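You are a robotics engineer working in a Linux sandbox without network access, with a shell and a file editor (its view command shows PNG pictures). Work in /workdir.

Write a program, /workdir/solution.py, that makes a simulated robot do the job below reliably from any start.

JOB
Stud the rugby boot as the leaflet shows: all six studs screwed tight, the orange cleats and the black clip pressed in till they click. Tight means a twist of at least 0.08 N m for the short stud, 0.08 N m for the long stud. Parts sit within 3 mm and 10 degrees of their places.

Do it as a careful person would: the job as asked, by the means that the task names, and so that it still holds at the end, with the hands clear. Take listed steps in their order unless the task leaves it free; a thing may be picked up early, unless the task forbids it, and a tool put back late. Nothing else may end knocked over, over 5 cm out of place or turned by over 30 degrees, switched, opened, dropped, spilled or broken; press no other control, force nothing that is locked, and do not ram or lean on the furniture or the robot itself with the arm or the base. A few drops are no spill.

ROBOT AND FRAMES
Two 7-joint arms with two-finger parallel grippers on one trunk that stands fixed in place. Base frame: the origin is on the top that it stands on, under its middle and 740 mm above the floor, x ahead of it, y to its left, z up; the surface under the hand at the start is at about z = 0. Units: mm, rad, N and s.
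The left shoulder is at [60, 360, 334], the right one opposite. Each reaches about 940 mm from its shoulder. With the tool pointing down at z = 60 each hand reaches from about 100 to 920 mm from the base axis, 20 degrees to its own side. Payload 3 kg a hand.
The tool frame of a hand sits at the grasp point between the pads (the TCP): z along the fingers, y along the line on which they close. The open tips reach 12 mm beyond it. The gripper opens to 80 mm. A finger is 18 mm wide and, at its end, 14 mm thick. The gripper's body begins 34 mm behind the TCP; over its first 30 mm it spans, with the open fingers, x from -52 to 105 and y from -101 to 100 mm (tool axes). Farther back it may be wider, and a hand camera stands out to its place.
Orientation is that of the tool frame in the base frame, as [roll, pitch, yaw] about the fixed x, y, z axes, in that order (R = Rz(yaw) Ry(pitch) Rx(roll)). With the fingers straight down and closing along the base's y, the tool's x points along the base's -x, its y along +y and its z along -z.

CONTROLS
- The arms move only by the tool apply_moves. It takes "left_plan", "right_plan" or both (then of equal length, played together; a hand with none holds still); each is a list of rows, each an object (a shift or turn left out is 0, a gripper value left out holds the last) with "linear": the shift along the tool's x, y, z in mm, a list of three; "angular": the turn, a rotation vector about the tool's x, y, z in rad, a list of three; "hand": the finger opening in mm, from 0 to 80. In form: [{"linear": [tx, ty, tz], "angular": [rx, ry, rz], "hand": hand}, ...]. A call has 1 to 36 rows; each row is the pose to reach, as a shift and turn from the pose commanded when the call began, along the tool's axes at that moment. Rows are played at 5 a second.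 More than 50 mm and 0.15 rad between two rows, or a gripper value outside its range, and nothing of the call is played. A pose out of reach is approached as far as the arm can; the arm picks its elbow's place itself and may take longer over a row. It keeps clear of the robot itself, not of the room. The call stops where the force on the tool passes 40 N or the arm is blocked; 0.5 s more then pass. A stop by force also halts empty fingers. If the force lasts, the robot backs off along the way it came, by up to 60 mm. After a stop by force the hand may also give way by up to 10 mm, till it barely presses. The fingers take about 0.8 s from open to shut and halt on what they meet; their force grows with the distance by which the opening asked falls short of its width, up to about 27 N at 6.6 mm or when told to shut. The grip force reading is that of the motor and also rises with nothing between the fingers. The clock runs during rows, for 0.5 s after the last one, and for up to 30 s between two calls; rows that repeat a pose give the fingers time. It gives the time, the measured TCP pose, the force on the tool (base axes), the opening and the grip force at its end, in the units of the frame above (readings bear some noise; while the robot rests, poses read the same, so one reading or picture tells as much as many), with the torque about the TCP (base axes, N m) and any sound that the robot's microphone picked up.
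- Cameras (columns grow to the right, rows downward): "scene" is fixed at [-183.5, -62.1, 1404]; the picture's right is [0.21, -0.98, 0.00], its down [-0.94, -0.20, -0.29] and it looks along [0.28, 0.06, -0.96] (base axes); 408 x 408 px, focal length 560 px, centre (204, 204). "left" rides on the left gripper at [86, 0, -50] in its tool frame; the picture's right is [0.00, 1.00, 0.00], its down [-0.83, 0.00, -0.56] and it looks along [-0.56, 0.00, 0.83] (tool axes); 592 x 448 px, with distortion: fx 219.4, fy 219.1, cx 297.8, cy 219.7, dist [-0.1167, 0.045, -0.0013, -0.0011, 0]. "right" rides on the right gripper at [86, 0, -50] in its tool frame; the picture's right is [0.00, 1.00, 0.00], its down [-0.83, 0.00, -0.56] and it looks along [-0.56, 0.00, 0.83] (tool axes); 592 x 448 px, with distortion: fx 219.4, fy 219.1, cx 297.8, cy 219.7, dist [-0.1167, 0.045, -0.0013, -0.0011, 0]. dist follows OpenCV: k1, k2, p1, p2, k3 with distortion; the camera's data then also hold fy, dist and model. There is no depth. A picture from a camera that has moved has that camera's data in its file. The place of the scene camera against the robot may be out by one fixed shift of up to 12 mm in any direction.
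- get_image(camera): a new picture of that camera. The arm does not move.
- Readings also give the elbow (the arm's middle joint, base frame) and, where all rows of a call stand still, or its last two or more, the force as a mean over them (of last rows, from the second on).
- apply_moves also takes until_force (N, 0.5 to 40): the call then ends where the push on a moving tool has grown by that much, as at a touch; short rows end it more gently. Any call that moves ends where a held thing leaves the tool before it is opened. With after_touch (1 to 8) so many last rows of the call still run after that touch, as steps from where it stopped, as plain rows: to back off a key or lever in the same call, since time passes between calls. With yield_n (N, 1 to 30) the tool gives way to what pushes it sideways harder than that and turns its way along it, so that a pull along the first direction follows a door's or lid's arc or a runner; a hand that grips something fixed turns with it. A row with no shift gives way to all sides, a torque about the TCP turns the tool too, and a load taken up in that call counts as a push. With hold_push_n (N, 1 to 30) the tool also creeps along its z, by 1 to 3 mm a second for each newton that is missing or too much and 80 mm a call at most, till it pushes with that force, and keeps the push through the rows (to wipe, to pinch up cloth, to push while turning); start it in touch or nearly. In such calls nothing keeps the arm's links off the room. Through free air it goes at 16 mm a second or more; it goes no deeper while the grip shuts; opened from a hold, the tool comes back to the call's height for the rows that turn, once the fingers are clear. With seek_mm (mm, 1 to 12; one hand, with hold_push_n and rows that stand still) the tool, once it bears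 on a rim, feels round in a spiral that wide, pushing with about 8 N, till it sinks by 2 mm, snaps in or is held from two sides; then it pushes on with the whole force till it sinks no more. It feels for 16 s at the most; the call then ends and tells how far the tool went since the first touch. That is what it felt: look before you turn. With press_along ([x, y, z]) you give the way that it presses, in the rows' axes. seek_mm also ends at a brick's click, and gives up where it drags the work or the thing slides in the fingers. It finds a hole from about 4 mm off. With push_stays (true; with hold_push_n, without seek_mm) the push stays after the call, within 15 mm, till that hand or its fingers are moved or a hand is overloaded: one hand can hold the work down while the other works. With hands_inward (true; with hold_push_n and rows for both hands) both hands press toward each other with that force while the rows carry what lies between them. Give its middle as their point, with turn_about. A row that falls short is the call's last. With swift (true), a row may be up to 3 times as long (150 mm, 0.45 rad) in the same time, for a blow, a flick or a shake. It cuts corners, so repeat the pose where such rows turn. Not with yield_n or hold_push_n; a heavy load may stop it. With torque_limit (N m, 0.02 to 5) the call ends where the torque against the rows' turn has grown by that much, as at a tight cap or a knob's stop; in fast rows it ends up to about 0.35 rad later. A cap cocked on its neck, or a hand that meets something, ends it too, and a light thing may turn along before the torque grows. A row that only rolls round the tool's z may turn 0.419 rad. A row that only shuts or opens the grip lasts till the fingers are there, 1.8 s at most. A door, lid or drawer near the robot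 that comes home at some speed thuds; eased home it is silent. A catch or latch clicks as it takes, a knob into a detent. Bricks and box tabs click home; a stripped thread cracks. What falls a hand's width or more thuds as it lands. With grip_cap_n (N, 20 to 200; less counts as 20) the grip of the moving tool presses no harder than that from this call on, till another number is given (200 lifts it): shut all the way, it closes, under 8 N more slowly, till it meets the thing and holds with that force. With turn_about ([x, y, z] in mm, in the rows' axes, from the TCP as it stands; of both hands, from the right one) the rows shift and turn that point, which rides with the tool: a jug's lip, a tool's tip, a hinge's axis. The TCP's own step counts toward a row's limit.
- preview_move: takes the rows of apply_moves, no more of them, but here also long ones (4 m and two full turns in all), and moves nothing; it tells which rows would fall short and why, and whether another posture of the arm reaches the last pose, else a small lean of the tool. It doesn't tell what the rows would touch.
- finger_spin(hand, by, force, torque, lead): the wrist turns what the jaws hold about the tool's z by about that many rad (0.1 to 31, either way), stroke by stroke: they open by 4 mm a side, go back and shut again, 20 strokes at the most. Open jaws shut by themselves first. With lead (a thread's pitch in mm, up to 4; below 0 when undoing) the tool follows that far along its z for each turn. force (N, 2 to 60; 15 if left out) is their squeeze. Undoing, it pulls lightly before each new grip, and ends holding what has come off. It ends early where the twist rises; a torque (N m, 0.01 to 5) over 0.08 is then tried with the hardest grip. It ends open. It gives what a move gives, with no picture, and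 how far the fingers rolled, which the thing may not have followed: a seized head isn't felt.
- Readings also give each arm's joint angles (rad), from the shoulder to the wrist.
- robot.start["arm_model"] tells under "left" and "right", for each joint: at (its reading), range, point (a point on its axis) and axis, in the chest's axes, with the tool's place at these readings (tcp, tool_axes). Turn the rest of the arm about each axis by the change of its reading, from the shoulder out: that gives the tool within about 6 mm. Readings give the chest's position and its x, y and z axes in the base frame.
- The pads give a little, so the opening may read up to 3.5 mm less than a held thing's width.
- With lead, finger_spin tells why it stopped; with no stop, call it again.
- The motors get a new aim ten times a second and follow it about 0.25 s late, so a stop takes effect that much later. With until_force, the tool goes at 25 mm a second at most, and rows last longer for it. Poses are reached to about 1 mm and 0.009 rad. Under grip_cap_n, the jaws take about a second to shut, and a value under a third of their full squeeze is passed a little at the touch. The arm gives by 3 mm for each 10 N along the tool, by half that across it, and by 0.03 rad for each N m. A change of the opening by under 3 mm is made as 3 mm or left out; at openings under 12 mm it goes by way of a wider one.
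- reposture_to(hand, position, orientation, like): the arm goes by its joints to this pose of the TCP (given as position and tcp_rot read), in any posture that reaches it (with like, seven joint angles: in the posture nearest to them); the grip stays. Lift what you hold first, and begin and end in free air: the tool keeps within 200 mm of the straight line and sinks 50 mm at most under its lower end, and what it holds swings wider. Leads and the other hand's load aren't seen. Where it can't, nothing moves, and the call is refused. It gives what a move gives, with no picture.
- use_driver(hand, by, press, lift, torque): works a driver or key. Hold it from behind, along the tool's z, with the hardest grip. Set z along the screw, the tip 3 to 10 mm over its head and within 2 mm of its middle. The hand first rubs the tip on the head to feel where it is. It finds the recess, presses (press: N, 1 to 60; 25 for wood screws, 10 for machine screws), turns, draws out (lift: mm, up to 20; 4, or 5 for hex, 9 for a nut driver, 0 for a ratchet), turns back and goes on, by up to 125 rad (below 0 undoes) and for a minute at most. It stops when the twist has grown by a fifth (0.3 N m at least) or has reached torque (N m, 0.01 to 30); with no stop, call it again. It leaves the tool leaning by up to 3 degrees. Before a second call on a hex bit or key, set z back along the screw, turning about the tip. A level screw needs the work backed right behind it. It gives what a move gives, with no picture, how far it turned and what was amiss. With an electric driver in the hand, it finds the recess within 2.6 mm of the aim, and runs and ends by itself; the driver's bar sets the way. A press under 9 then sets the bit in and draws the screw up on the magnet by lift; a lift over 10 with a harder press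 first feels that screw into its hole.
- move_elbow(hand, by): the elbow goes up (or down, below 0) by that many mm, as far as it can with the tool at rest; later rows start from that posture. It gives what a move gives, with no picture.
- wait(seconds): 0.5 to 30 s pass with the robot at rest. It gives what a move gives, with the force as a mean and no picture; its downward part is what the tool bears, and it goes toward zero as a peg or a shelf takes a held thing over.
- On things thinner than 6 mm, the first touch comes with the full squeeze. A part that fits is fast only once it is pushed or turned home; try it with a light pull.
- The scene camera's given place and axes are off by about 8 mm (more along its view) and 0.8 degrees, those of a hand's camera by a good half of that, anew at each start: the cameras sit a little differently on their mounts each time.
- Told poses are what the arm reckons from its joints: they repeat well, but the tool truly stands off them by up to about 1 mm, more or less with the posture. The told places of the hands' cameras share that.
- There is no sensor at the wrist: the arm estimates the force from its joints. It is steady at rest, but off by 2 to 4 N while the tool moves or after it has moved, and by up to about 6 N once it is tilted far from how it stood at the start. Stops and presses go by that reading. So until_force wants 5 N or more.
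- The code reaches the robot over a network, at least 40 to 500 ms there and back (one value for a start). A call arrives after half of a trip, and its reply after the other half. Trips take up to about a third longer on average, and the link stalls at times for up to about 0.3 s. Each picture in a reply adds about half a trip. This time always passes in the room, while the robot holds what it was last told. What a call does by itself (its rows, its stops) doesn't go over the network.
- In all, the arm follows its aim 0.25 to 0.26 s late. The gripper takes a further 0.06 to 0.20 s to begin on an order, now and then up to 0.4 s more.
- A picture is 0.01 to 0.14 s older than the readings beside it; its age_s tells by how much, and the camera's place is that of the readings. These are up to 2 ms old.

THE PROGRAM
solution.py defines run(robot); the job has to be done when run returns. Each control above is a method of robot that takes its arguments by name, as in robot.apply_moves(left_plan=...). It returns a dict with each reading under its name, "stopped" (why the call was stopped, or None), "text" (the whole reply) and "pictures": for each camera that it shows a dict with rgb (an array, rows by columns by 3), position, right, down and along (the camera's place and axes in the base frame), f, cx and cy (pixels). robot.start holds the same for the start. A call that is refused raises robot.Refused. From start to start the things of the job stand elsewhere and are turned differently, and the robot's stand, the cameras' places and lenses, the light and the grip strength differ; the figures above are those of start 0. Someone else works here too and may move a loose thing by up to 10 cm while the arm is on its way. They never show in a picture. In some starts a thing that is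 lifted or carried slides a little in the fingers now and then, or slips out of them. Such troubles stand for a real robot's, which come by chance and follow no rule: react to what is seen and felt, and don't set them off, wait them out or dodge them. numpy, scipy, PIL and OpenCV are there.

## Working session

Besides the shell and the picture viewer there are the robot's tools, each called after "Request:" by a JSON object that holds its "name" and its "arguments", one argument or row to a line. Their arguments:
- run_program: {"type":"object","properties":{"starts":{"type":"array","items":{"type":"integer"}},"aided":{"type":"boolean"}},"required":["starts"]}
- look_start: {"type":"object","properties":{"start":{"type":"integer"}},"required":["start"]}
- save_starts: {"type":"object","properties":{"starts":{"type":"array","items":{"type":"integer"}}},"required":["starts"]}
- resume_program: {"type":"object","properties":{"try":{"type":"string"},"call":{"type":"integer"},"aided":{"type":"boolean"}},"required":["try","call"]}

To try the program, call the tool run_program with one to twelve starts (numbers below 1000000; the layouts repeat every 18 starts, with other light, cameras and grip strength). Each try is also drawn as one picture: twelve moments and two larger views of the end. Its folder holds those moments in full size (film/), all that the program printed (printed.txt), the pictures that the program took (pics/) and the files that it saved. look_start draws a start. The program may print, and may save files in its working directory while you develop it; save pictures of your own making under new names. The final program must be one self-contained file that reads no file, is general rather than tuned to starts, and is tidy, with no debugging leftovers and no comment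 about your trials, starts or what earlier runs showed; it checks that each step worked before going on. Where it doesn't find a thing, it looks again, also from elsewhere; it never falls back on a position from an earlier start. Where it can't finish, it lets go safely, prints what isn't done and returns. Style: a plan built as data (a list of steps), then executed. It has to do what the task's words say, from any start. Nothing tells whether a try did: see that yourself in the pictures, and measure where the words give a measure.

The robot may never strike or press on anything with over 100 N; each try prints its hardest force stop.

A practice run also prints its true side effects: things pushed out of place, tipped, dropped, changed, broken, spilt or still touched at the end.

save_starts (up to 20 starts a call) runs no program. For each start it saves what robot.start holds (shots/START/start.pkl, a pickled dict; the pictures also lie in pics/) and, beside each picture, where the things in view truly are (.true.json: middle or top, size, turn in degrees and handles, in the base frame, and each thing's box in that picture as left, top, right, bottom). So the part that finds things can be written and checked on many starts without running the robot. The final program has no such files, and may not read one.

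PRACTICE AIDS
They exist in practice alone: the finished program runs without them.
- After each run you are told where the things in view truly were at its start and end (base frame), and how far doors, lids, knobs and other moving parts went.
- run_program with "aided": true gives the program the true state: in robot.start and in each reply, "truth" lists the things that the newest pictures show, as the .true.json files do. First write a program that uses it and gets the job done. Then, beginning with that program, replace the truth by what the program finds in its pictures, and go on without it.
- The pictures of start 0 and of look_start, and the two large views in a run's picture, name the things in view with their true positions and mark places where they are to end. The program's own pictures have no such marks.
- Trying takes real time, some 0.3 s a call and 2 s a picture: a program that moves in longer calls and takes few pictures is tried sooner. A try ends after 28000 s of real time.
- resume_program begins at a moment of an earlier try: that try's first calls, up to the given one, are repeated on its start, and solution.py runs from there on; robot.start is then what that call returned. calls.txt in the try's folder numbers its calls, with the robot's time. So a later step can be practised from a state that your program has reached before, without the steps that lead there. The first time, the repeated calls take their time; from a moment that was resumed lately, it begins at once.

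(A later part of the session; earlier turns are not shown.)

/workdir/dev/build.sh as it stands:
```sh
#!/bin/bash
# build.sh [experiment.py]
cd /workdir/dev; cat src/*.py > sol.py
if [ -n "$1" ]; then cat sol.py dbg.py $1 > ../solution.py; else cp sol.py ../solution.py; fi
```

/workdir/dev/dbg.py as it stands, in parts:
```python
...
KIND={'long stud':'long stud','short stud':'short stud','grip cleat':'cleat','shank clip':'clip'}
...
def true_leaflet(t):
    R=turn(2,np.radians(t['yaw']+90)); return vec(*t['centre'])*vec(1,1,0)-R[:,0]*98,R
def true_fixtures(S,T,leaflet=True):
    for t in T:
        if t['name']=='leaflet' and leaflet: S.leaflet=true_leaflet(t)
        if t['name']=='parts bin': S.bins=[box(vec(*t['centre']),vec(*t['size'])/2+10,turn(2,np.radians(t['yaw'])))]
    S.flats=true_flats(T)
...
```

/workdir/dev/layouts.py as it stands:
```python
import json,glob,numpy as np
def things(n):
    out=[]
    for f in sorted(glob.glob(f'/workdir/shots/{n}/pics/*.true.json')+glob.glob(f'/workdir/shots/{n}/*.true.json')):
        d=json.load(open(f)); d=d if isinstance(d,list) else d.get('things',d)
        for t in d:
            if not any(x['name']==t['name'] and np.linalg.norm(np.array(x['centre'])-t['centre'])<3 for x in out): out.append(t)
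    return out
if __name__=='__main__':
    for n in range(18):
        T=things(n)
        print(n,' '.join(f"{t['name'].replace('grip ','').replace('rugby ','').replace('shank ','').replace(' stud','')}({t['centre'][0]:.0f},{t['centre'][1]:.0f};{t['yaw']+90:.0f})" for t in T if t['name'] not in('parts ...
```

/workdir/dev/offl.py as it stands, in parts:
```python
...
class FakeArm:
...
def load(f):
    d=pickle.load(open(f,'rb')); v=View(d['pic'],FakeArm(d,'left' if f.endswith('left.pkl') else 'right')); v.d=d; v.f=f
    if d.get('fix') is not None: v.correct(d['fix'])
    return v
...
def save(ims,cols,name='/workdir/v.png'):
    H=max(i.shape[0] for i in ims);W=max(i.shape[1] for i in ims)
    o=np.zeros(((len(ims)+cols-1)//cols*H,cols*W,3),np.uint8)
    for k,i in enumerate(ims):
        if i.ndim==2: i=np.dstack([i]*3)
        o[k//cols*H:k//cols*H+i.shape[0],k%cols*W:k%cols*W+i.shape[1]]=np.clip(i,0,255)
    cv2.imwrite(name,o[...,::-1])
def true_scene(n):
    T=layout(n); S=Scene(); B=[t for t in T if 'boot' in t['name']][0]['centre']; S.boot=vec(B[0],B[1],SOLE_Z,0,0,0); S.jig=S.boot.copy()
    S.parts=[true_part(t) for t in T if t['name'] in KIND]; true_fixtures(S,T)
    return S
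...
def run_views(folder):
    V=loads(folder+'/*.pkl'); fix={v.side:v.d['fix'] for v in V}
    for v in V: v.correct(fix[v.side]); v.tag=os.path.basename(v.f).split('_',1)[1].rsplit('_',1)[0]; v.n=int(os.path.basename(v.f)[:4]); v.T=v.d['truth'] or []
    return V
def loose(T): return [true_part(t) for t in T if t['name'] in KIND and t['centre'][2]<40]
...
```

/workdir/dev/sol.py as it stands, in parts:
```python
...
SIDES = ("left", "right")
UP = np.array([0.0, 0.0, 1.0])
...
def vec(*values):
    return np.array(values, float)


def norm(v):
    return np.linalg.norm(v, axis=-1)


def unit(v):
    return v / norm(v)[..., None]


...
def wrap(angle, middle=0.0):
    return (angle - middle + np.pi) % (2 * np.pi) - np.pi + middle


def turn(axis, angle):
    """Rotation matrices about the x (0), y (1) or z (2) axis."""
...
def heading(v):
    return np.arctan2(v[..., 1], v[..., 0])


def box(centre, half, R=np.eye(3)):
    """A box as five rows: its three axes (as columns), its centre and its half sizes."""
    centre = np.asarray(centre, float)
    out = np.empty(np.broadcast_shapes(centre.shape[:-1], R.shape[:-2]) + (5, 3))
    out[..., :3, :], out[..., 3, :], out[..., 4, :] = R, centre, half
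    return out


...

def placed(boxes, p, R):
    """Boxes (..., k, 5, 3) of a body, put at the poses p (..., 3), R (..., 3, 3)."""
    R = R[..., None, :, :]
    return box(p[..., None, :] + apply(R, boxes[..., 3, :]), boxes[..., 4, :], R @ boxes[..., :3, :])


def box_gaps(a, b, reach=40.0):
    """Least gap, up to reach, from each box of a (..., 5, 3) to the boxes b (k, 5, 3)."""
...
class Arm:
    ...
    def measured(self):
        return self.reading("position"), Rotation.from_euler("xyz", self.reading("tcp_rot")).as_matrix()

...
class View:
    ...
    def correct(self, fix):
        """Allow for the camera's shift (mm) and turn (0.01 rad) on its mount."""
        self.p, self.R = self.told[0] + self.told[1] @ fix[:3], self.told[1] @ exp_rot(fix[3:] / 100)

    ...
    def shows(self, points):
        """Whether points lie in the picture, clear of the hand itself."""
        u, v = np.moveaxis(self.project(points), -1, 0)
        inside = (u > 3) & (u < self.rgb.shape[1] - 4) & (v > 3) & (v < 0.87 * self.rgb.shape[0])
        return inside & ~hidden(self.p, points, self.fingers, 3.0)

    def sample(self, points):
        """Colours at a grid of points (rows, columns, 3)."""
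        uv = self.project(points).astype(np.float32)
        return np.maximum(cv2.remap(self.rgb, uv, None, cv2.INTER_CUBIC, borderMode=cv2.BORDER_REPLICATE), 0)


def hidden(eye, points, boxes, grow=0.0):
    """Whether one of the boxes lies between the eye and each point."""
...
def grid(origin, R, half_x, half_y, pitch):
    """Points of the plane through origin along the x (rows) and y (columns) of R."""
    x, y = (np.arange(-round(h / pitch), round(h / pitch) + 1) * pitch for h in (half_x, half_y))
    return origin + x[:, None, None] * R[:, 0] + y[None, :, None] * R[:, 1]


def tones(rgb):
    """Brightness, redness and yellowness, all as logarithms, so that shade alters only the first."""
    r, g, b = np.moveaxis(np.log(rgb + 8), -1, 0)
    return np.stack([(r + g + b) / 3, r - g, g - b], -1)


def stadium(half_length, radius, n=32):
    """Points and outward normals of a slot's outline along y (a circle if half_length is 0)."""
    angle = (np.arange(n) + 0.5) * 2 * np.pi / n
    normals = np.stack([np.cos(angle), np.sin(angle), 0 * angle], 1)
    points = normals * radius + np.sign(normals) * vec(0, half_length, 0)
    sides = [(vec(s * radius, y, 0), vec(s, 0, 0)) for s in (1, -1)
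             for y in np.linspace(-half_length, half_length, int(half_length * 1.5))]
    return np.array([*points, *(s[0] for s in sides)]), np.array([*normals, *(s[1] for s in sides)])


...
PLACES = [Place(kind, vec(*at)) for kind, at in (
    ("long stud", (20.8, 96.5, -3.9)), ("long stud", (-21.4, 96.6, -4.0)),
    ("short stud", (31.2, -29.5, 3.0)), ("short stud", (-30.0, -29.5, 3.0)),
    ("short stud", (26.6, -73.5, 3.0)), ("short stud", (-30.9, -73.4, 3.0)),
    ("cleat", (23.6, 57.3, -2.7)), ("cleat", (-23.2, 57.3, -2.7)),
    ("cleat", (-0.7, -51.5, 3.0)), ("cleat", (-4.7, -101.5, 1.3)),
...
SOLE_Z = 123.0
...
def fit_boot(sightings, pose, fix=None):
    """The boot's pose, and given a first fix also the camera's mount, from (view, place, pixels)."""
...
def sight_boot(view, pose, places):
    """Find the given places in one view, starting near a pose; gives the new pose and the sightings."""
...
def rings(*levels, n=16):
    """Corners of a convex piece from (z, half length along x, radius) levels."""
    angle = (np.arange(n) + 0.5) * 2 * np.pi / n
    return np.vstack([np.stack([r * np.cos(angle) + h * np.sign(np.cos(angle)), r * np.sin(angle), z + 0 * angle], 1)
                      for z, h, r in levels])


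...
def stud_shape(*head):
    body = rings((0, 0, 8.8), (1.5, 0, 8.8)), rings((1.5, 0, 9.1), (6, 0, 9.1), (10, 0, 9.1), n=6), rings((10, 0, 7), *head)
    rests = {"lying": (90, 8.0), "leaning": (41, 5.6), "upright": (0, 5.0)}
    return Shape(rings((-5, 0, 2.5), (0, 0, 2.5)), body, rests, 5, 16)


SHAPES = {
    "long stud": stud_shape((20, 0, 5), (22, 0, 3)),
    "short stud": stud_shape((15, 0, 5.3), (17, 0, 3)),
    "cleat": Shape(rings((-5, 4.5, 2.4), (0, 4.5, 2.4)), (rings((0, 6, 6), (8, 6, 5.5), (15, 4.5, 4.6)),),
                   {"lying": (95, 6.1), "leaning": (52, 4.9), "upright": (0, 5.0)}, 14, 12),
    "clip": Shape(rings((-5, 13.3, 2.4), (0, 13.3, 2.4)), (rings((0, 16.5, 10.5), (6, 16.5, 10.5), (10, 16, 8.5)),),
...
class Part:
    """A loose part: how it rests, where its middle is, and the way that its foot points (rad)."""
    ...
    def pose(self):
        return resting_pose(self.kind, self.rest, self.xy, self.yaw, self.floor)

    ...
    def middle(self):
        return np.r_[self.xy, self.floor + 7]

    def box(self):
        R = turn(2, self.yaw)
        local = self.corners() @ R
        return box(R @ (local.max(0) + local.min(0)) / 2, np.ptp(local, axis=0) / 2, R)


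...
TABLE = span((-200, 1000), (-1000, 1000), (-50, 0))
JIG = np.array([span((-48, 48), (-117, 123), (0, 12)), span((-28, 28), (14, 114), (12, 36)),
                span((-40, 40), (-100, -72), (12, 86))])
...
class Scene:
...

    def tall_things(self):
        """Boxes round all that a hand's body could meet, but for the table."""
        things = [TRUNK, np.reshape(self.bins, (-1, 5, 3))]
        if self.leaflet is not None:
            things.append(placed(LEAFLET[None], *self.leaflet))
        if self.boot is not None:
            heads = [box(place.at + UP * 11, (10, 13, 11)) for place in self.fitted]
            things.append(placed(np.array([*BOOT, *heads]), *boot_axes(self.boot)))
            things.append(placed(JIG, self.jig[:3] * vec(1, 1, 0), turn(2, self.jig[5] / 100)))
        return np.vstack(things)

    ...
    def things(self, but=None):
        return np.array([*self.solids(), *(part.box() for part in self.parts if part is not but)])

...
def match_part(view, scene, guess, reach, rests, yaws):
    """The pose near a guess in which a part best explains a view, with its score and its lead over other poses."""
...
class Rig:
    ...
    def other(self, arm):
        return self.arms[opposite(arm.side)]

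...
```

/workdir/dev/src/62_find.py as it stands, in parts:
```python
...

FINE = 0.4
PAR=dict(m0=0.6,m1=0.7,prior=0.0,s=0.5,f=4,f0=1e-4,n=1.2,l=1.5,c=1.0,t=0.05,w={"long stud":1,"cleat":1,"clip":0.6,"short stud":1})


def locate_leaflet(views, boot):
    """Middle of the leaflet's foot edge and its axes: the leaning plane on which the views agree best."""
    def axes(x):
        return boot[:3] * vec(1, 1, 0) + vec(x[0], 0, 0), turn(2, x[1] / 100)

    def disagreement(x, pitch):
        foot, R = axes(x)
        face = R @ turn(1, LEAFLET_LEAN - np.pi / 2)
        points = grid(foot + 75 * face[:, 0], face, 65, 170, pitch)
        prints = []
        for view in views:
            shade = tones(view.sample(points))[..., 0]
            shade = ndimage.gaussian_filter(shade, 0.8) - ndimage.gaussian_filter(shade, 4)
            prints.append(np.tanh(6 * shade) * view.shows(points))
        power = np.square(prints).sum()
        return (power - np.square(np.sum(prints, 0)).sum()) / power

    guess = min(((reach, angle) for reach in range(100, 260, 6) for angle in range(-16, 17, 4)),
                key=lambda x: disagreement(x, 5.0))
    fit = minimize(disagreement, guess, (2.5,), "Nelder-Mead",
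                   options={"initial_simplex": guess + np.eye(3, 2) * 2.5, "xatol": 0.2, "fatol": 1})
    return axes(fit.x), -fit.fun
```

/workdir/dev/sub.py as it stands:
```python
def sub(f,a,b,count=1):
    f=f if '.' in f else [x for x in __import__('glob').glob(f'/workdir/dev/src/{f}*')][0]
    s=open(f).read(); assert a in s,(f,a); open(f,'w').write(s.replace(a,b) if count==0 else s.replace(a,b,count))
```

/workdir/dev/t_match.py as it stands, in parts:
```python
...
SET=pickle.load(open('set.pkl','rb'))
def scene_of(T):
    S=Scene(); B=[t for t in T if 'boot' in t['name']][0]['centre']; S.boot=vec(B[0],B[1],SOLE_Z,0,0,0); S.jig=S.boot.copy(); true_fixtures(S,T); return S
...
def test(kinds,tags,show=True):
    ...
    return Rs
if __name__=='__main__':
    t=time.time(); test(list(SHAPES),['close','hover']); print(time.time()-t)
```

View /workdir/v.png

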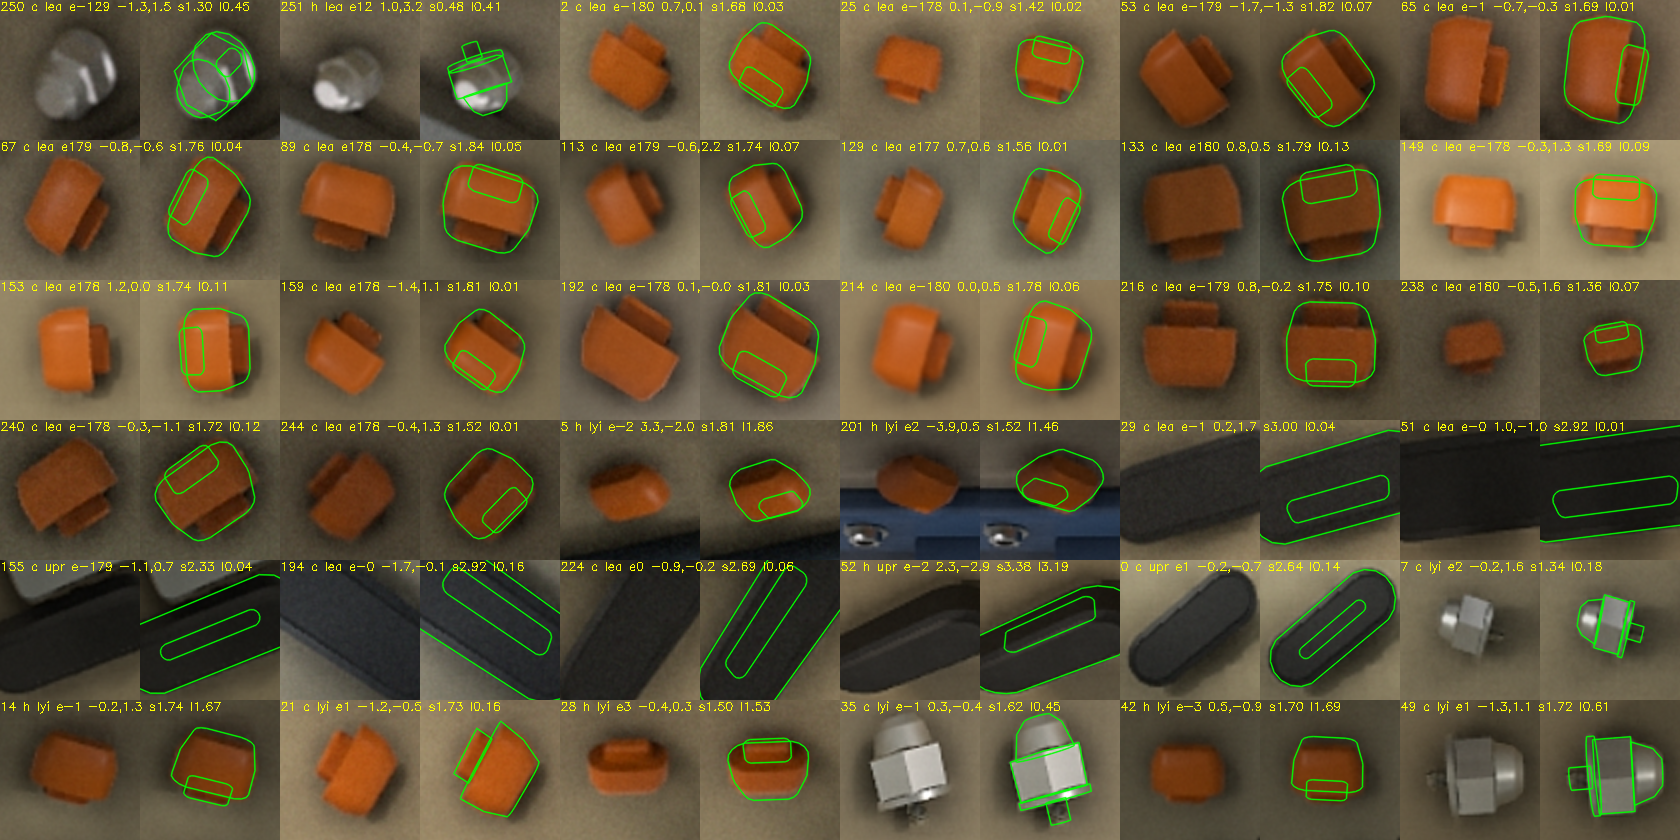

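```bash
cd /workdir/dev; python - <<'E'
from sub import sub
sub('50','{"lying": (95, 6.1), "leaning": (52, 4.9), "upright": (0, 5.0)}','{"lying": (95, 6.1), "upright": (0, 5.0), "inverted": (180, 15.0)}')
sub('50','{"upright": (0, 5.0), "leaning": (31, 5.5)}','{"upright": (0, 5.0), "leaning": (31, 5.5), "lying": (90, 10.5), "inverted": (180, 10.0)}')
sub('63','period = 2 if a.rest == "upright" else 1','period = 2 if a.rest in ("upright", "inverted") else 1')
sub('63','''    rivals =''','''    global FOUND; FOUND=found
    rivals =''')
sub('62','''w={"long stud":1,"cleat":1,"clip":0.6,"short stud":1}''','''w={"long stud":2,"cleat":3,"clip":3,"short stud":1}''')
E
./build.sh; cat > t_x.py <<'E'
exec(open('t_match.py').read().split("if __name__")[0])
test(['cleat','long stud'],['close'])
def cl(k):
    f,tag,p,T=SET[k]; p=Part(**p); v=load(f)
    q,s,lead=match_part(v,scene_of(T),p,6,SHAPES['clip'].rests,[p.yaw+a+b for a in (0,np.pi) for b in (-.03,0,.03)])
    d=turn(2,-p.yaw)@(v.p-p.middle()); best={}
    for sc,x in FOUND: best.setdefault(x.rest[:3]+('' if x.rest in('upright','inverted') else '+' if abs(wrap(x.yaw-p.yaw))<1 else '-'),round(float(sc-FOUND[0][0]),2))
    return f'{k} {tag} {p.rest} {d.round()} {s:.2f} {best}'
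with Pool(2) as pool: print('\n'.join(pool.map(cl,[k for k,s in enumerate(SET) if s[2]['kind']=='clip'])))
E
python t_x.py
```

```text
cleat close 47 / 47 yaw sd 1.2 d [0.15 0.11] [0.98 1.01] score [2.29 2.45 2.72] lead [0.25 0.37 0.48] bad []
long stud close 25 / 25 yaw sd 1.0 d [-0.97  0.09] [1.13 0.83] score [1.58 1.73 1.95] lead [0.18 0.28 0.47] bad []
0 close upright [ -3.  -3. 174.] 5.23 {'upr': 0.0, 'lea-': -0.09, 'inv': -0.1, 'lea+': -0.35, 'lyi+': -1.15, 'lyi-': -1.19}
1 hover upright [ 20. -10. 153.] 5.74 {'lea-': 0.0, 'upr': -0.16, 'inv': -0.38, 'lea+': -0.49, 'lyi-': -1.48, 'lyi+': -1.56}
29 close upright [ -2.   4. 149.] 6.99 {'inv': 0.0, 'lea+': -0.44, 'lea-': -0.49, 'upr': -0.64, 'lyi-': -3.02, 'lyi+': -3.04}
30 hover upright [89. 11. 95.] 5.68 {'upr': 0.0, 'lea-': -0.03, 'inv': -0.06, 'lyi+': -0.34, 'lyi-': -0.35, 'lea+': -1.35}
51 close upright [  7.  -4. 120.] 6.78 {'upr': 0.0, 'lea+': -0.0, 'lea-': -0.05, 'inv': -0.12, 'lyi-': -2.31, 'lyi+': -2.32}
52 hover upright [-77.  62.  73.] 7.67 {'upr': 0.0, 'lea+': -0.51, 'lyi-': -0.57, 'lyi+': -0.85, 'inv': -1.53, 'lea-': -2.39}
63 close upright [  3.  -1. 129.] 6.42 {'inv': 0.0, 'lea-': -0.15, 'lea+': -0.19, 'upr': -0.22, 'lyi-': -2.29, 'lyi+': -2.34}
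64 hover upright [-89.  11.  95.] 7.11 {'upr': 0.0, 'lea+': -0.06, 'lyi+': -0.22, 'lyi-': -0.35, 'inv': -0.38, 'lea-': -1.97}
93 close leaning [ -8.   2. 142.] 7.04 {'lea+': 0.0, 'lea-': -0.67, 'inv': -0.69, 'upr': -0.85, 'lyi-': -2.43, 'lyi+': -2.61}
94 hover leaning [-91.  -6.  54.] 7.23 {'lea+': 0.0, 'lyi+': -0.01, 'lyi-': -0.23, 'upr': -1.07, 'inv': -1.2, 'lea-': -2.13}
109 close upright [ -2.   3. 133.] 6.97 {'inv': 0.0, 'lea+': -0.21, 'lea-': -0.23, 'upr': -0.36, 'lyi-': -2.79, 'lyi+': -2.82}
110 hover upright [-96.   4. 105.] 6.72 {'inv': 0.0, 'lea+': -0.02, 'upr': -0.09, 'lyi+': -0.21, 'lyi-': -0.27, 'lea-': -1.79}
128 close leaning [-56.  21. 119.] 7.24 {'upr': 0.0, 'lea+': -0.06, 'inv': -0.25, 'lea-': -1.24, 'lyi-': -1.5, 'lyi+': -1.61}
155 close leaning [  3.   2. 133.] 5.88 {'lea+': 0.0, 'inv': -0.4, 'lea-': -0.51, 'upr': -0.88, 'lyi-': -2.37, 'lyi+': -2.47}
156 hover leaning [-99.   1.  96.] 6.89 {'lea+': 0.0, 'lyi+': -0.52, 'lyi-': -0.67, 'upr': -0.67, 'inv': -0.91, 'lea-': -1.86}
182 close upright [  4.  -2. 183.] 6.98 {'inv': 0.0, 'lea+': -0.52, 'lea-': -0.57, 'upr': -0.63, 'lyi+': -2.92, 'lyi-': -2.97}
183 hover upright [-55. -13. 122.] 7.50 {'upr': 0.0, 'lea+': -0.6, 'inv': -0.77, 'lea-': -1.15, 'lyi-': -1.49, 'lyi+': -1.68}
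194 close upright [ -1.  -3. 130.] 6.12 {'inv': 0.0, 'upr': -0.02, 'lea-': -0.11, 'lea+': -0.25, 'lyi+': -1.77, 'lyi-': -1.92}
195 hover upright [-68.   6. 126.] 5.57 {'upr': 0.0, 'lea+': -0.81, 'inv': -0.92, 'lea-': -1.54, 'lyi+': -1.75, 'lyi-': -1.93}
224 close upright [  1.  -5. 133.] 6.28 {'upr': 0.0, 'inv': -0.11, 'lea-': -0.13, 'lea+': -0.14, 'lyi-': -1.96, 'lyi+': -2.25}
225 hover upright [-75.  59.  93.] 7.53 {'upr': 0.0, 'lea+': -0.26, 'lyi+': -0.44, 'lyi-': -0.46, 'inv': -1.09, 'lea-': -2.1}
236 close upright [  2.   2. 130.] 6.48 {'inv': 0.0, 'lea-': -0.23, 'lea+': -0.24, 'upr': -0.45, 'lyi+': -2.55, 'lyi-': -2.64}
237 hover upright [-94. -37.  83.] 6.53 {'inv': 0.0, 'upr': -0.17, 'lea+': -0.22, 'lyi+': -0.4, 'lyi-': -0.6, 'lea-': -1.62}
```

```bash
cd /workdir/dev; python - <<'E'
from sub import sub
sub('45','level = np.r_[x[2] - SOLE_Z, x[3:5]] * (0.3 if len(sightings) > 5 else 2.0)','level = np.r_[x[2] - SOLE_Z, x[3:5]] * (LEVEL if len(sightings) > 5 else 2.0)')
sub('45','SOLE_Z = 123.0\n','SOLE_Z = 123.0\nLEVEL=0.3\n')
E
./build.sh; cat > t_x.py <<'E'
exec(open('t_match.py').read().split("if __name__")[0])
def st_(n):
    global LEVEL
    V=run_views(f'020_start{n}'); S=true_scene(n%18); out=[]
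    for side in SIDES:
        C=[v for v in V if v.side==side and v.tag=='find_boot']
        for v in C: v.correct(np.zeros(6))
        LEVEL=0.3; sg=sum((sight_boot(v,S.boot,PLACES)[1] for v in C),[])
        for L in (0.3,1.5,30):
            LEVEL=vec(L,0.3,0.3); pose,fix,seen=fit_boot(sg,S.boot,np.zeros(6))
            for f,tag,p,T in SET:
                if f'start{n}/' in f and f.endswith(side+'.pkl') and p['rest']=='lying':
                    v=load(f); v.correct(fix); p=Part(**p); q,s,_=match_part(v,scene_of(T),p,4.8,[p.rest],[p.yaw])
                    d=q.xy-p.xy+(0.9 if p.kind=='long stud' else 0.5 if p.kind=='short stud' else 0)*vec(np.cos(p.yaw),np.sin(p.yaw)); R=FakeArm(v.d,side).measured()[1]; x=unit(R[:2,0]); out.append((L,tag=='hover',d@x,d@vec(-x[1],x[0]),n,side=='left',pose[2]-123,len(seen)))
    return out
with Pool(2) as pool: A=np.array(sum(pool.map(st_,D),[]))
for L in (0.3,1.5,30):
    for h in (0,1):
        a=A[(A[:,0]==L)&(A[:,1]==h)]; print(L,h,a[:,2:4].mean(0),a[:,2:4].std(0),np.quantile(np.abs(a[:,2:4]),.97,axis=0),'z',a[:,6].mean().round(2),a[:,6].std().round(2),a[:,7].min())
E
time python t_x.py
```

```text
0.3 0 [ 0.1  -0.15] [0.98 0.89] [1.95 1.64] z 0.73 0.97 39.0
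0.3 1 [-0.39  0.02] [1.16 0.97] [2.43 1.95] z 0.68 0.97 39.0
1.5 0 [ 0.03 -0.12] [0.97 0.89] [1.95 1.64] z 0.3 0.42 39.0
1.5 1 [-0.12  0.  ] [1.05 0.95] [2.07 1.93] z 0.28 0.41 39.0
30 0 [-0.01 -0.14] [0.97 0.91] [1.95 1.64] z 0.0 0.0 39.0
30 1 [0.08 0.01] [1.06 0.96] [2.09 1.84] z 0.0 0.0 39.0
real	2m31.269s
user	4m55.337s
sys	0m2.391s
```

```bash
cd /workdir/dev; python - <<'E'
from sub import sub
sub('45','level = np.r_[x[2] - SOLE_Z, x[3:5]] * (LEVEL if len(sightings) > 5 else 2.0)','level = np.r_[x[2] - SOLE_Z, x[3:5]] * (vec(1.2, 0.3, 0.3) if views else 0.3 if len(sightings) > 5 else 2.0)')
sub('45','LEVEL=0.3\n','')
E
./build.sh; cat > t_x.py <<'E'
exec(open('t_match.py').read().split("if __name__")[0])
def st_(k):
    f,tag,p,T=SET[k]; v=load(f); p=Part(**p); q,s,_=match_part(v,scene_of(T),p,4.8,[p.rest],[p.yaw])
    d=q.xy-p.xy+(0.9 if p.kind=='long stud' else 0.5 if p.kind=='short stud' else 0)*vec(np.cos(p.yaw),np.sin(p.yaw)); R=FakeArm(v.d,v.side).measured()[1]; x=unit(R[:2,0])
    return (f.split('/')[3][-2:]+v.side[0],d,np.array([x,(-x[1],x[0])]).T,tag)
with Pool(2) as pool: A=pool.map(st_,[k for k,s in enumerate(SET) if s[2]['rest']=='lying'])
for key in sorted({a[0] for a in A}):
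    a=[x for x in A if x[0]==key]
    if len(a)<7: continue
    M=np.vstack([np.c_[np.eye(2),x[2]] for x in a]); y=np.concatenate([x[1] for x in a]); c=np.linalg.lstsq(M,y,rcond=None)[0]; print(key,len(a),'base',c[:2],'tool',c[2:],'res',np.std(M@c-y).round(2))
E
time python t_x.py
```

```text
18l 7 base [-0.99  1.52] tool [-0.56  0.24] res 0.51
18r 12 base [-1.28  0.78] tool [-0.5   0.18] res 0.92
19r 12 base [-0.19  1.26] tool [-0.   -0.05] res 0.51
20r 16 base [-1.27 -0.89] tool [-0.55  0.09] res 0.66
23l 7 base [-0.08 -0.73] tool [-0.05  0.05] res 0.39
23r 13 base [ 0.39 -0.47] tool [0.28 0.06] res 0.36
24r 15 base [-0.84  0.7 ] tool [-0.1  -0.09] res 0.66
25l 11 base [-1.    0.62] tool [ 0.05 -0.14] res 0.59
25r 8 base [-0.58  0.18] tool [-0.19 -0.23] res 0.55
26l 10 base [ 0.09 -1.54] tool [-0.24 -0.14] res 0.31
26r 10 base [-0.4  -1.39] tool [ 0.07 -0.01] res 0.23
30r 18 base [0.12 1.17] tool [-0.22 -0.02] res 0.52
31l 13 base [0.06 0.8 ] tool [-0.28 -0.49] res 0.46
31r 7 base [ 0.17 -0.03] tool [-0.22 -0.22] res 0.58
32r 14 base [-0.13  1.13] tool [ 0.04 -0.07] res 0.58
33l 12 base [0.01 0.39] tool [-0.25 -0.08] res 0.65
33r 8 base [-0.28  0.62] tool [ 0.1  -0.03] res 0.34
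35r 16 base [-1.24  0.33] tool [-0.07 -0.25] res 0.52
real	0m25.999s
user	0m49.459s
sys	0m0.702s
```

```bash
cd /workdir/dev; cat > t_x.py <<'E'
exec(open('offl.py').read())
def scene_at(V,n):
    T={t['name']:t for v in V for t in v.T if t['name'] not in KIND}; S=Scene(); B=T['rugby boot']['centre']; S.boot=vec(B[0],B[1],SOLE_Z,0,0,0); S.jig=S.boot.copy(); true_fixtures(S,T.values()); return S
ims=[]
for n in (18,25,26,35):
    V=[v for v in run_views(f'020_start{n}') if v.tag=='sweep'][6:]; S=scene_at(V,n); S.bins=[]
    pts=grid(vec(S.boot[0]-40,S.boot[1],8),np.eye(3),320,580,2.0); acc=0;W=0; ch=0
    for v in V:
        rgb=v.sample(pts); sh=v.shows(pts)&~hidden(v.p,pts,S.tall_things(),2); near=sh&(norm(pts-v.p)<480); tab=np.median(rgb[near],0)
        w=sh*(v.p[2]/norm(pts-v.p))**6; acc=acc+rgb/tab*w[...,None]; W=W+w
    m=acc/(W[...,None]+1e-9); r,g,b=np.moveaxis(m,-1,0)
    ims+= [(m*140)[::-1,::-1],(128+(b-r)/(m.mean(-1)+.02)*300)[::-1,::-1]]
save(ims,2)
E
time python t_x.py
```

```text
real	0m20.958s
user	0m20.661s
sys	0m0.542s
```

View /workdir/v.png

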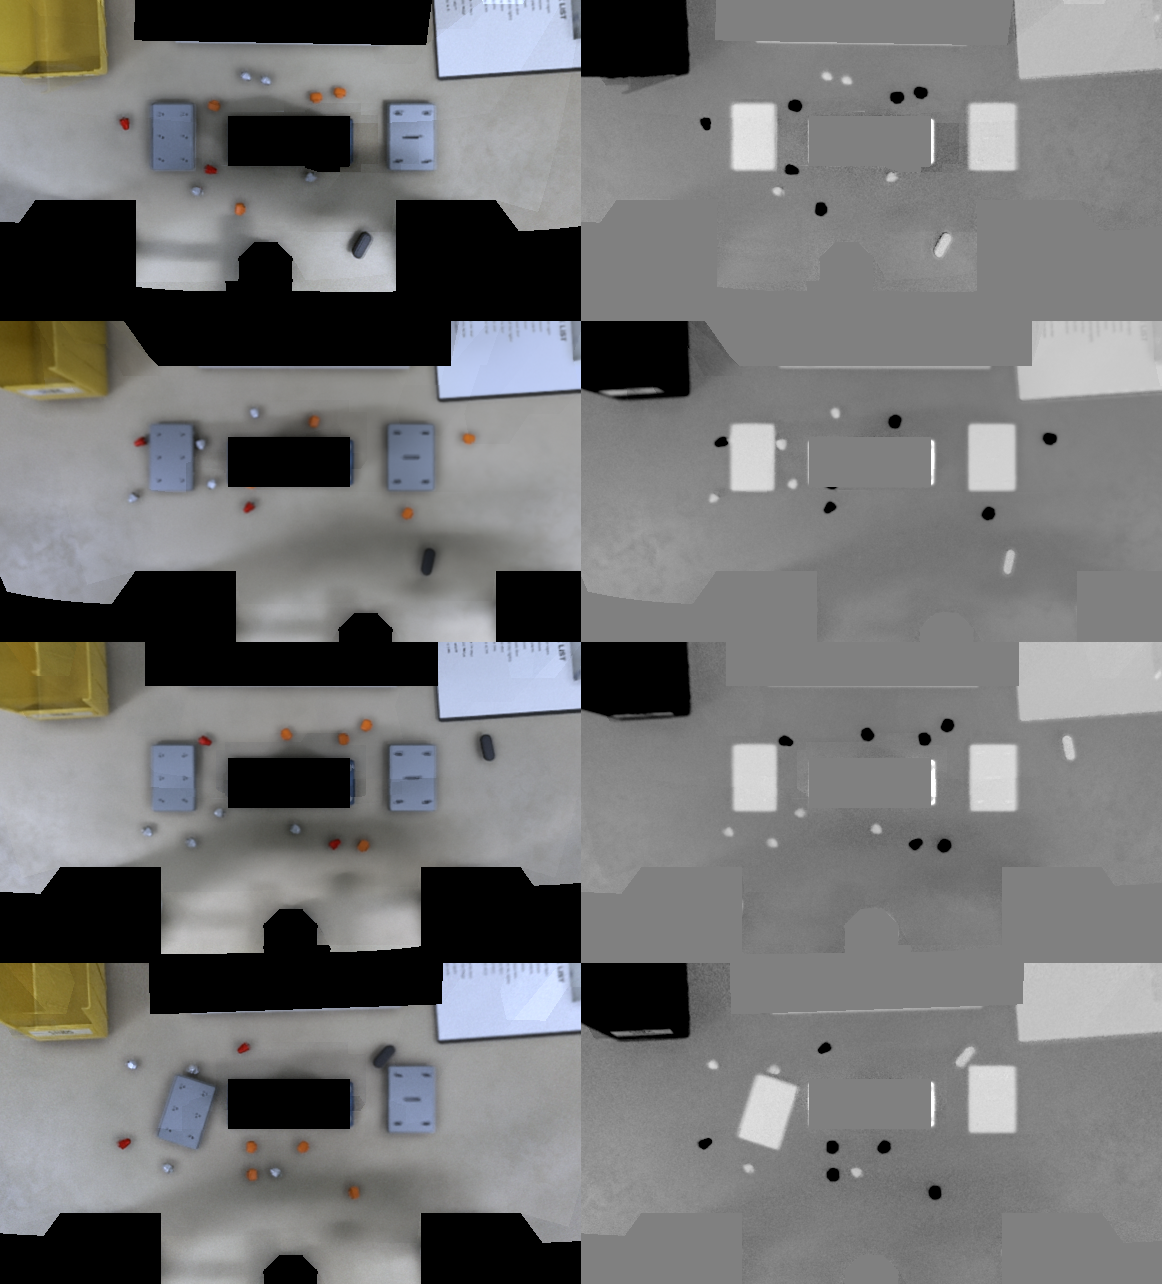

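```bash
cd /workdir/dev; python - <<'E'
s=open('src/62_find.py').read()
a=s.index('def locate_leaflet')
leaf=s[a:]
open('src/62_find.py','w').write('''

# ---------------------------------------------------------------- finding things on the table

COARSE = 2.0
HOLDER_HEIGHT, SHEET_HEIGHT, BIN_HEIGHT = 16.0, 4.0, 135.0


def blurred(image, mm, pitch):
    return cv2.GaussianBlur(image.astype(np.float32), None, mm / pitch)


def likeness(kind, colour):
    """For colours relative to the table's: about 0 on the table, lit or shaded, and about 1 on a kind of thing."""
    r, g, b = np.moveaxis(colour, -1, 0)
    grey = (r + g + b) / 3 + 1e-6
    neutral = (b - r) / grey / 0.3
    return {"long stud": (r - g - 2.5 * np.maximum(g - b, 0)) / grey / 1.7,
            "cleat": np.min([(r - b) / 1.3, (g - b) / 0.35, (r - g) / 0.5], 0) / grey,
            "clip": np.minimum((1 - grey) / 0.7, 1 + 0.6 * neutral) * (b > r - 0.1),
            "short stud": (neutral + 1.5 * np.maximum(grey - 1, 0)) * (r < 1.25 * g),
            "flat": neutral * (g < 1.15 * b), "bin": (g - b) / grey * (r < 1.4 * g)}[kind]


'''+leaf+'''

class TableMap:
    """The table's top as seen in several views, in colours relative to its own."""

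    def __init__(self, views, scene):
        self.points = grid(vec(scene.jig[0] / 2 + 125, scene.jig[1], 0), np.eye(3), scene.jig[0] / 2 + 125, 560, COARSE)
        screens = np.array([thing for thing in replace(scene, bins=[]).tall_things() if top(thing) > 20])
        self.layers = []
        for view in views:
            shown = view.shows(self.points + 8 * UP) & ~hidden(view.p, self.points + 8 * UP, screens, 4.0)
            weight = shown * (view.p[2] / norm(self.points - view.p) ** 2 * 300) ** 3
            if weight.any():
                table = np.median(view.sample(self.points)[weight > 0.2 * weight.max()], 0)
                self.layers.append((view, table + 4, weight))
        self.seen = sum(weight for _, _, weight in self.layers) > 0

    def likeness(self, kind, *heights):
        """How much an upright thing over each point looks like the kind at all of these heights."""
        each = [np.min([likeness(kind, (view.sample(self.points + z * UP) + 4) / table) for z in heights], 0)
                for view, table, _ in self.layers]
        return np.average(each, 0, [weight + 1e-9 for _, _, weight in self.layers]) * self.seen

    def covered(self, boxes, grow):
        return np.any([(np.abs((self.points - b[3]) @ b[:3]) < b[4] + grow)[..., :2].all(-1) for b in boxes], 0)

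    def blocks(self, mask, height):
        """Boxes round the large, solid patches of a mask; height is a function of their area."""
        mask = ndimage.binary_opening(ndimage.binary_fill_holes(mask), np.hypot(*np.mgrid[-9:10, -9:10]) < 9.5)
        labels, count = ndimage.label(mask)
        for patch in (self.points[labels == k + 1, :2] for k in range(count)):
            centre, size, angle = cv2.minAreaRect(patch.astype(np.float32))
            if len(patch) * COARSE ** 2 > 0.6 * np.prod(size):
                z = height(np.prod(size)) / 2
                yield box((*centre, z), (size[0] / 2 + 1, size[1] / 2 + 1, z), turn(2, np.radians(angle)))

    def bins(self):
        return [box(b[3], b[4] + vec(12, 12, 0), b[:3])
                for b in self.blocks(blurred(self.likeness("bin", 0), 6, COARSE) > 0.3, lambda area: BIN_HEIGHT)]

    def flats(self, scene):
        grey = blurred(self.likeness("flat", 0, HOLDER_HEIGHT), 1, COARSE) * ~self.covered(scene.jig_boxes(), 3)
        level = max(np.median(grey[grey > 0.4]) / 2, 0.3) if (grey > 0.4).any() else 0.4
        return list(self.blocks(grey > level, lambda area: HOLDER_HEIGHT if 8000 < area < 17000 else SHEET_HEIGHT))

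    def parts(self, scene):
        """The loose parts that show, most distinct first, with rough poses."""
        found = []
        plain = ~self.covered([*scene.jig_boxes(), *scene.flats], 4)
        for kind, size, least in (("long stud", 4, 0.2), ("cleat", 4, 0.2), ("clip", 7, 0.4), ("short stud", 4, 0.2)):
            like = np.clip(self.likeness(kind, 8), -0.3, 1.3)
            if kind in ("clip", "short stud"):
                like = np.minimum(like, self.likeness("flat", 8) * 1.5)
                around = blurred(like * plain * self.seen, 30, COARSE) / (blurred(plain * self.seen, 30, COARSE) + 1e-3)
                like = (like - np.maximum(around, 0)) * plain * self.seen
            peaks = blurred(like, size, COARSE) * ~self.covered([*scene.bins, TABLE - 1e4], 0)
            for i, j in np.argwhere((peaks > least) & (peaks == ndimage.maximum_filter(peaks, 3 * size - 1))):
                near = norm(self.points - self.points[i, j]) < 4.5 * size
                xy, weights = self.points[near, :2], np.maximum(like[near] - peaks[i, j] / 2, 1e-6)
                axis = np.linalg.eigh(np.cov(xy.T, aweights=weights))[1][:, int("stud" in kind)]
                part = Part(kind, SHAPES[kind].ready, np.average(xy, 0, weights), heading(axis))
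                if not any(box_gaps(part.box(), other.box()[None]) < -6 for _, other in found):
                    found.append((peaks[i, j], replace(part, floor=scene.floor(part.xy))))
        global PEAKS; PEAKS=sorted(found, key=lambda f: -f[0])
        return [part for _, part in sorted(found, key=lambda f: -f[0])]
''')
from sub import sub
sub('10','def placed(','''def top(b):
    return b[3, 2] + np.abs(b[2]) @ b[4]


def placed(''')
sub('60','''            things.append(placed(JIG, self.jig[:3] * vec(1, 1, 0), turn(2, self.jig[5] / 100)))
''','''            things.append(self.jig_boxes())
''')
sub('60','''    def tall_things(self):''','''    def jig_boxes(self):
        return placed(JIG, self.jig[:3] * vec(1, 1, 0), turn(2, self.jig[5] / 100))

    def floor(self, xy):
        """The height of what a part lies on at this point."""
        under = [b for b in (self.jig_boxes()[0], *self.flats) if (np.abs((xy - b[3, :2]) @ b[:2, :2]) < b[4, :2] - 1).all()]
        return max(map(top, under), default=0.0)

    def tall_things(self):''')
open('src/63_match.py','w').write('''

# ---------------------------------------------------------------- measuring a part

FINE = 0.4
COLOUR_WEIGHT = {"long stud": 2.0, "short stud": 1.0, "cleat": 3.0, "clip": 3.0}


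@cache
def facets(kind):
    """For each convex piece of a part: its middle height, its triangles and their normals."""
    hulls = [ConvexHull(piece) for piece in (SHAPES[kind].foot, *SHAPES[kind].body)]
    return [(hull.points[:, 2].mean(), hull.points[hull.simplices], hull.equations[:, :3]) for hull in hulls]


def sketch(part, eye, half):
    """A part as it would show on the level grid through its middle: its normals, and how much of its own colour."""
    p, R = part.pose()
    n, centre, local_eye = round(half / FINE), part.middle(), (eye - p) @ R
    image, sight = np.zeros((2 * n + 1, 2 * n + 1, 4), np.float32), unit(centre - eye)
    for z, triangles, normals in sorted(facets(part.kind), key=lambda piece: -abs(piece[0] - local_eye[2])):
        front = ((local_eye - triangles[:, 0]) * normals).sum(1) > 0
        rays, normals = p + triangles[front] @ R.T - eye, normals[front] @ R.T
        level = eye + rays * (centre[2] - eye[2]) / rays[..., 2:]
        pixels = np.round(16 * ((level - centre)[..., 1::-1] / FINE + n)).astype(np.int32)
        mirrors_the_room = np.clip(0.6 + 0.7 * (sight[2] - 2 * (normals @ sight) * normals[:, 2]), 0, 1)
        colours = np.where(part.kind == "short stud", mirrors_the_room, 1.0) * (z > 0 or "stud" not in part.kind)
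        for triangle, normal, colour in zip(pixels, normals, colours):
            cv2.fillConvexPoly(image, triangle, (*normal, colour), shift=4)
    return image


def edge_field(image, floor=None):
    """The direction of the edges as doubled angles, about 1 long on a clear edge, however faint."""
    gx, gy = np.gradient(blurred(image, 0.5, FINE), FINE, axis=(0, 1))
    xx, yy, xy = (gx * gx).sum(-1), (gy * gy).sum(-1), (gx * gy).sum(-1)
    floor = floor or 4 * np.quantile(xx + yy, 0.4) + 1e-4
    return np.dstack([xx - yy, 2 * xy]) / (blurred(xx + yy, 1.2, FINE) + floor)[..., None]


def evidence(view, scene, guess, half):
    """The edges and the part's colour round a guess, as a view shows them on the level grid."""
    points = grid(guess.middle(), np.eye(3), half, half, FINE)
    rgb, solids = view.sample(points), scene.solids()
    shown = view.shows(points) & ~hidden(view.p, points, solids)
    bare = shown & ~hidden(view.p, points + (points - view.p) * 0.3, solids)
    bare = bare if bare.mean() > 0.2 else np.ones_like(bare)
    counted = shown & bare if guess.kind in ("clip", "short stud") else shown
    colour = blurred(likeness(guess.kind, (rgb + 4) / (np.median(rgb[bare], 0) + 4)) * counted, 0.4, FINE)
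    colour = np.clip(colour / max(np.sort(colour, None)[-400], 0.5), 0, 1)
    return np.dstack([edge_field(tones(rgb)) * shown[..., None], np.where(counted, colour, 0.5)]).astype(np.float32)


def agreement(part, eye, seen, half):
    """How well a part explains the evidence, for each shift along the table; about 1 for a perfect match."""
    image, weight = sketch(part, eye, half), COLOUR_WEIGHT[part.kind]
    edges, fill = edge_field(image * vec(1, 1, 1, 0.5), 0.05), blurred(image[..., 3], 0.6, FINE)
    pattern = np.dstack([edges / norm(edges).sum() ** 0.5 / 30, weight * fill / 2000]).astype(np.float32)
    return cv2.matchTemplate(seen, pattern, cv2.TM_CCORR) - weight * (fill * fill).sum() / 4000


def match_part(views, scene, guess, reach, rests, yaws):
    """The pose near a guess in which a part best explains the views, its score and its lead over other poses."""
    half = 42 if guess.kind == "clip" else 26
    seen = [evidence(view, scene, guess, half + reach) for view in views]

    def tried(part):
        first, *others = (agreement(part, view.p, image, half) for view, image in zip(views, seen))
        score = (first + sum(ndimage.maximum_filter(other, 3) for other in others)) / len(views)
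        i, j = np.unravel_index(score.argmax(), score.shape)
        return (score[i, j] - RARE_REST * (part.rest != SHAPES[part.kind].ready),
                replace(part, xy=guess.xy + vec(i, j) * FINE - reach))

    def refined(part, steps):
        for step in steps:
            score, part = max((tried(replace(part, yaw=part.yaw + k * step)) for k in range(-2, 3)), key=lambda f: f[0])
        return score, part

    found = sorted((tried(replace(guess, rest=rest, yaw=yaw)) for rest in rests for yaw in yaws), key=lambda f: -f[0])
    distinct = []
    for _, part in found:
        if len(distinct) < 4 and not any(alike(part, other) for _, other in distinct):
            distinct.append(refined(part, (0.06,)))
    (lead, best), *rivals = sorted(distinct, key=lambda f: -f[0])
    global FOUND; FOUND=sorted(distinct, key=lambda f: -f[0])
    return *refined(best, (0.025,))[::-1], lead - max((score for score, _ in rivals), default=0)


def alike(a, b):
    """Whether two parts rest the same way, near enough."""
    period = 2 if a.rest in ("upright", "inverted") else 1
    return a.rest == b.rest and (abs(wrap(period * (a.yaw - b.yaw))) < 0.6 or period == 2 and "stud" in a.kind)
''')
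sub('63','FINE = 0.4\n','FINE = 0.4\nRARE_REST = 0.06\n')
sub('50','''    angle = (np.arange(n) + 0.5) * 2 * np.pi / n
    return np.vstack([np.stack([r * np.cos(angle) + h * np.sign(np.cos(angle)), r * np.sin(angle), z + 0 * angle], 1)
                      for z, h, r in levels])''','''    angle = (np.arange(n) + 0.5) * 2 * np.pi / n
    x, y = np.cos(angle) / np.cos(np.pi / n), np.sin(angle) / np.cos(np.pi / n)
    return np.vstack([np.stack([r * x + h * np.sign(x), r * y, z + 0 * x], 1) for z, h, r in levels])''')
sub('50','rings((0, 0, 8.8), (1.5, 0, 8.8)), rings((1.5, 0, 9.1), (6, 0, 9.1), (10, 0, 9.1), n=6), rings((10, 0, 7), *head)','rings((0, 0, 8.7), (1.5, 0, 8.7)), rings((1.5, 0, 8), (6, 0, 8), (10, 0, 8), n=6), rings((10, 0, 6.8), *head)')
sub('50','stud_shape((20, 0, 5), (22, 0, 3))','stud_shape((20, 0, 4.9), (21.7, 0, 3))')
sub('50','stud_shape((15, 0, 5.3), (17, 0, 3))','stud_shape((15, 0, 5.2), (17, 0, 3))')
sub('50','(15, 4.5, 4.6)','(15, 4.5, 4.5)')
sub('t_match.py','match_part(v,','match_part([v],',0)
E
./build.sh; cat > t_find.py <<'E'
exec(open('offl.py').read())
cv2.setNumThreads(1)
from multiprocessing import Pool
def one(a):
    n,second=a
    A=run_views(f'020_start{n}'); V=[v for v in A if v.tag=='sweep'][6:] if second else [v for v in A if v.tag in('sweep','find_boot')][:14]
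    T={t['name']:t for v in A for t in v.T if t['name'] not in KIND}; S=Scene(); B=T['rugby boot']['centre']; S.boot=vec(B[0],B[1],SOLE_Z,0,0,0); S.jig=S.boot.copy()
    S.leaflet=true_leaflet([t for v in V for t in v.T if t['name']=='leaflet'][0]); P=[]
    for v in V:
        for p in loose(v.T):
            if not any(norm(p.xy-q.xy)<3 for q in P): P.append(p)
    t0=time.time(); M=TableMap(V,S); S.bins=M.bins(); S.flats=M.flats(S); Q=M.parts(S); s=f'{n}/{second} {time.time()-t0:.0f}s'
    for b in S.flats+S.bins:
        t=min(T.values(),key=lambda t:norm(vec(*t['centre'])[:2]-b[3,:2]))
        if 'holder' in t['name']: s+=f" H{(b[3,:2]-t['centre'][:2]).round()}{(np.sort(2*b[4,:2])-np.sort(t['size'][:2])).round()}{np.degrees(wrap(4*(heading(b[:3,0])-np.radians(t['yaw'])))/4):.0f}"
        else: c=(b[3]+np.array([(i,j,0) for i in(-1,1) for j in(-1,1)])*b[4]@b[:3].T)[:,:2]-B[:2]; s+=f" {t['name'][:4]}{c[norm(c).argmin()].round()}h{top(b):.0f}"
    low={}; err=0
    for k,q in PEAKS:
        m=[p for p in P if p.kind==q.kind and norm(p.xy-q.xy)<10]
        if m: P.remove(m[0]); low[q.kind[:3]]=round(float(k),2); err=max(err,norm(m[0].xy-q.xy)); s+=' FLOOR'*(m[0].floor!=q.floor)
        else: s+=f'\n    false {q.kind} {(q.xy-B[:2]).round()} {k:.2f}'
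    for p in P: s+=f'\n    MISSED {p.kind} {p.xy-B[:2]}'
    return s.replace('\n',f' {list(low.values())} e{err:.1f}\n',1) if '\n' in s else s+f' {list(low.values())} e{err:.1f}'
if __name__=='__main__':
    np.set_printoptions(precision=0)
    with Pool(2) as pool: print('\n'.join(pool.map(one,[(n,s) for n in D for s in eval(sys.argv[1])])))
E
time python t_find.py "(1,)"; cat > t_x.py <<'E'
exec(open('offl.py').read())
ims=[]
for n in (25,31):
    A=run_views(f'020_start{n}'); S=true_scene(n%18); V=sorted([v for v in A if v.tag in('close','sweep')],key=lambda v:norm(v.p[:2]-S.boot[:2]-vec(-60,-190)))[:2]+sorted([v for v in A if v.tag in('close','sweep')],key=lambda v:norm(v.p[:2]-S.boot[:2]-vec(-60,190)))[:2]
    for v in V:
        im=np.ascontiguousarray(v.sample(grid(S.boot[:3]*vec(1,1,0)+12*UP,np.eye(3),70,150,0.5)).clip(0,255).astype(np.uint8)); im=(255*(im/255)**.6).astype(np.uint8)
        cv2.rectangle(im,(300-234,140-96),(300+246,140+96),(0,255,0),1); ims.append(im)
save(ims,2)
E
python t_x.py
```

```text
multiprocessing.pool.RemoteTraceback: 
"""
Traceback (most recent call last):
  File "/workdir/dev/t_find.py", line 20, in one
    if m: P.remove(m[0]); low[q.kind[:3]]=round(float(k),2); err=max(err,norm(m[0].xy-q.xy)); s+=' FLOOR'*(m[0].floor!=q.floor)
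                                                                                                 ~~~~~~~~^^~~~~~~~~~~~~~~~~~~~~
TypeError: can't multiply sequence by non-int of type 'numpy.bool'
"""

The above exception was the direct cause of the following exception:

Traceback (most recent call last):
  File "/workdir/dev/t_find.py", line 26, in <module>
    with Pool(2) as pool: print('\n'.join(pool.map(one,[(n,s) for n in D for s in eval(sys.argv[1])])))
                                          ~~~~~~~~^^^^^^^^^^^^^^^^^^^^^^^^^^^^^^^^^^^^^^^^^^^^^^^^^^^
TypeError: can't multiply sequence by non-int of type 'numpy.bool'

real	0m50.278s
user	1m27.296s
sys	0m10.306s
```

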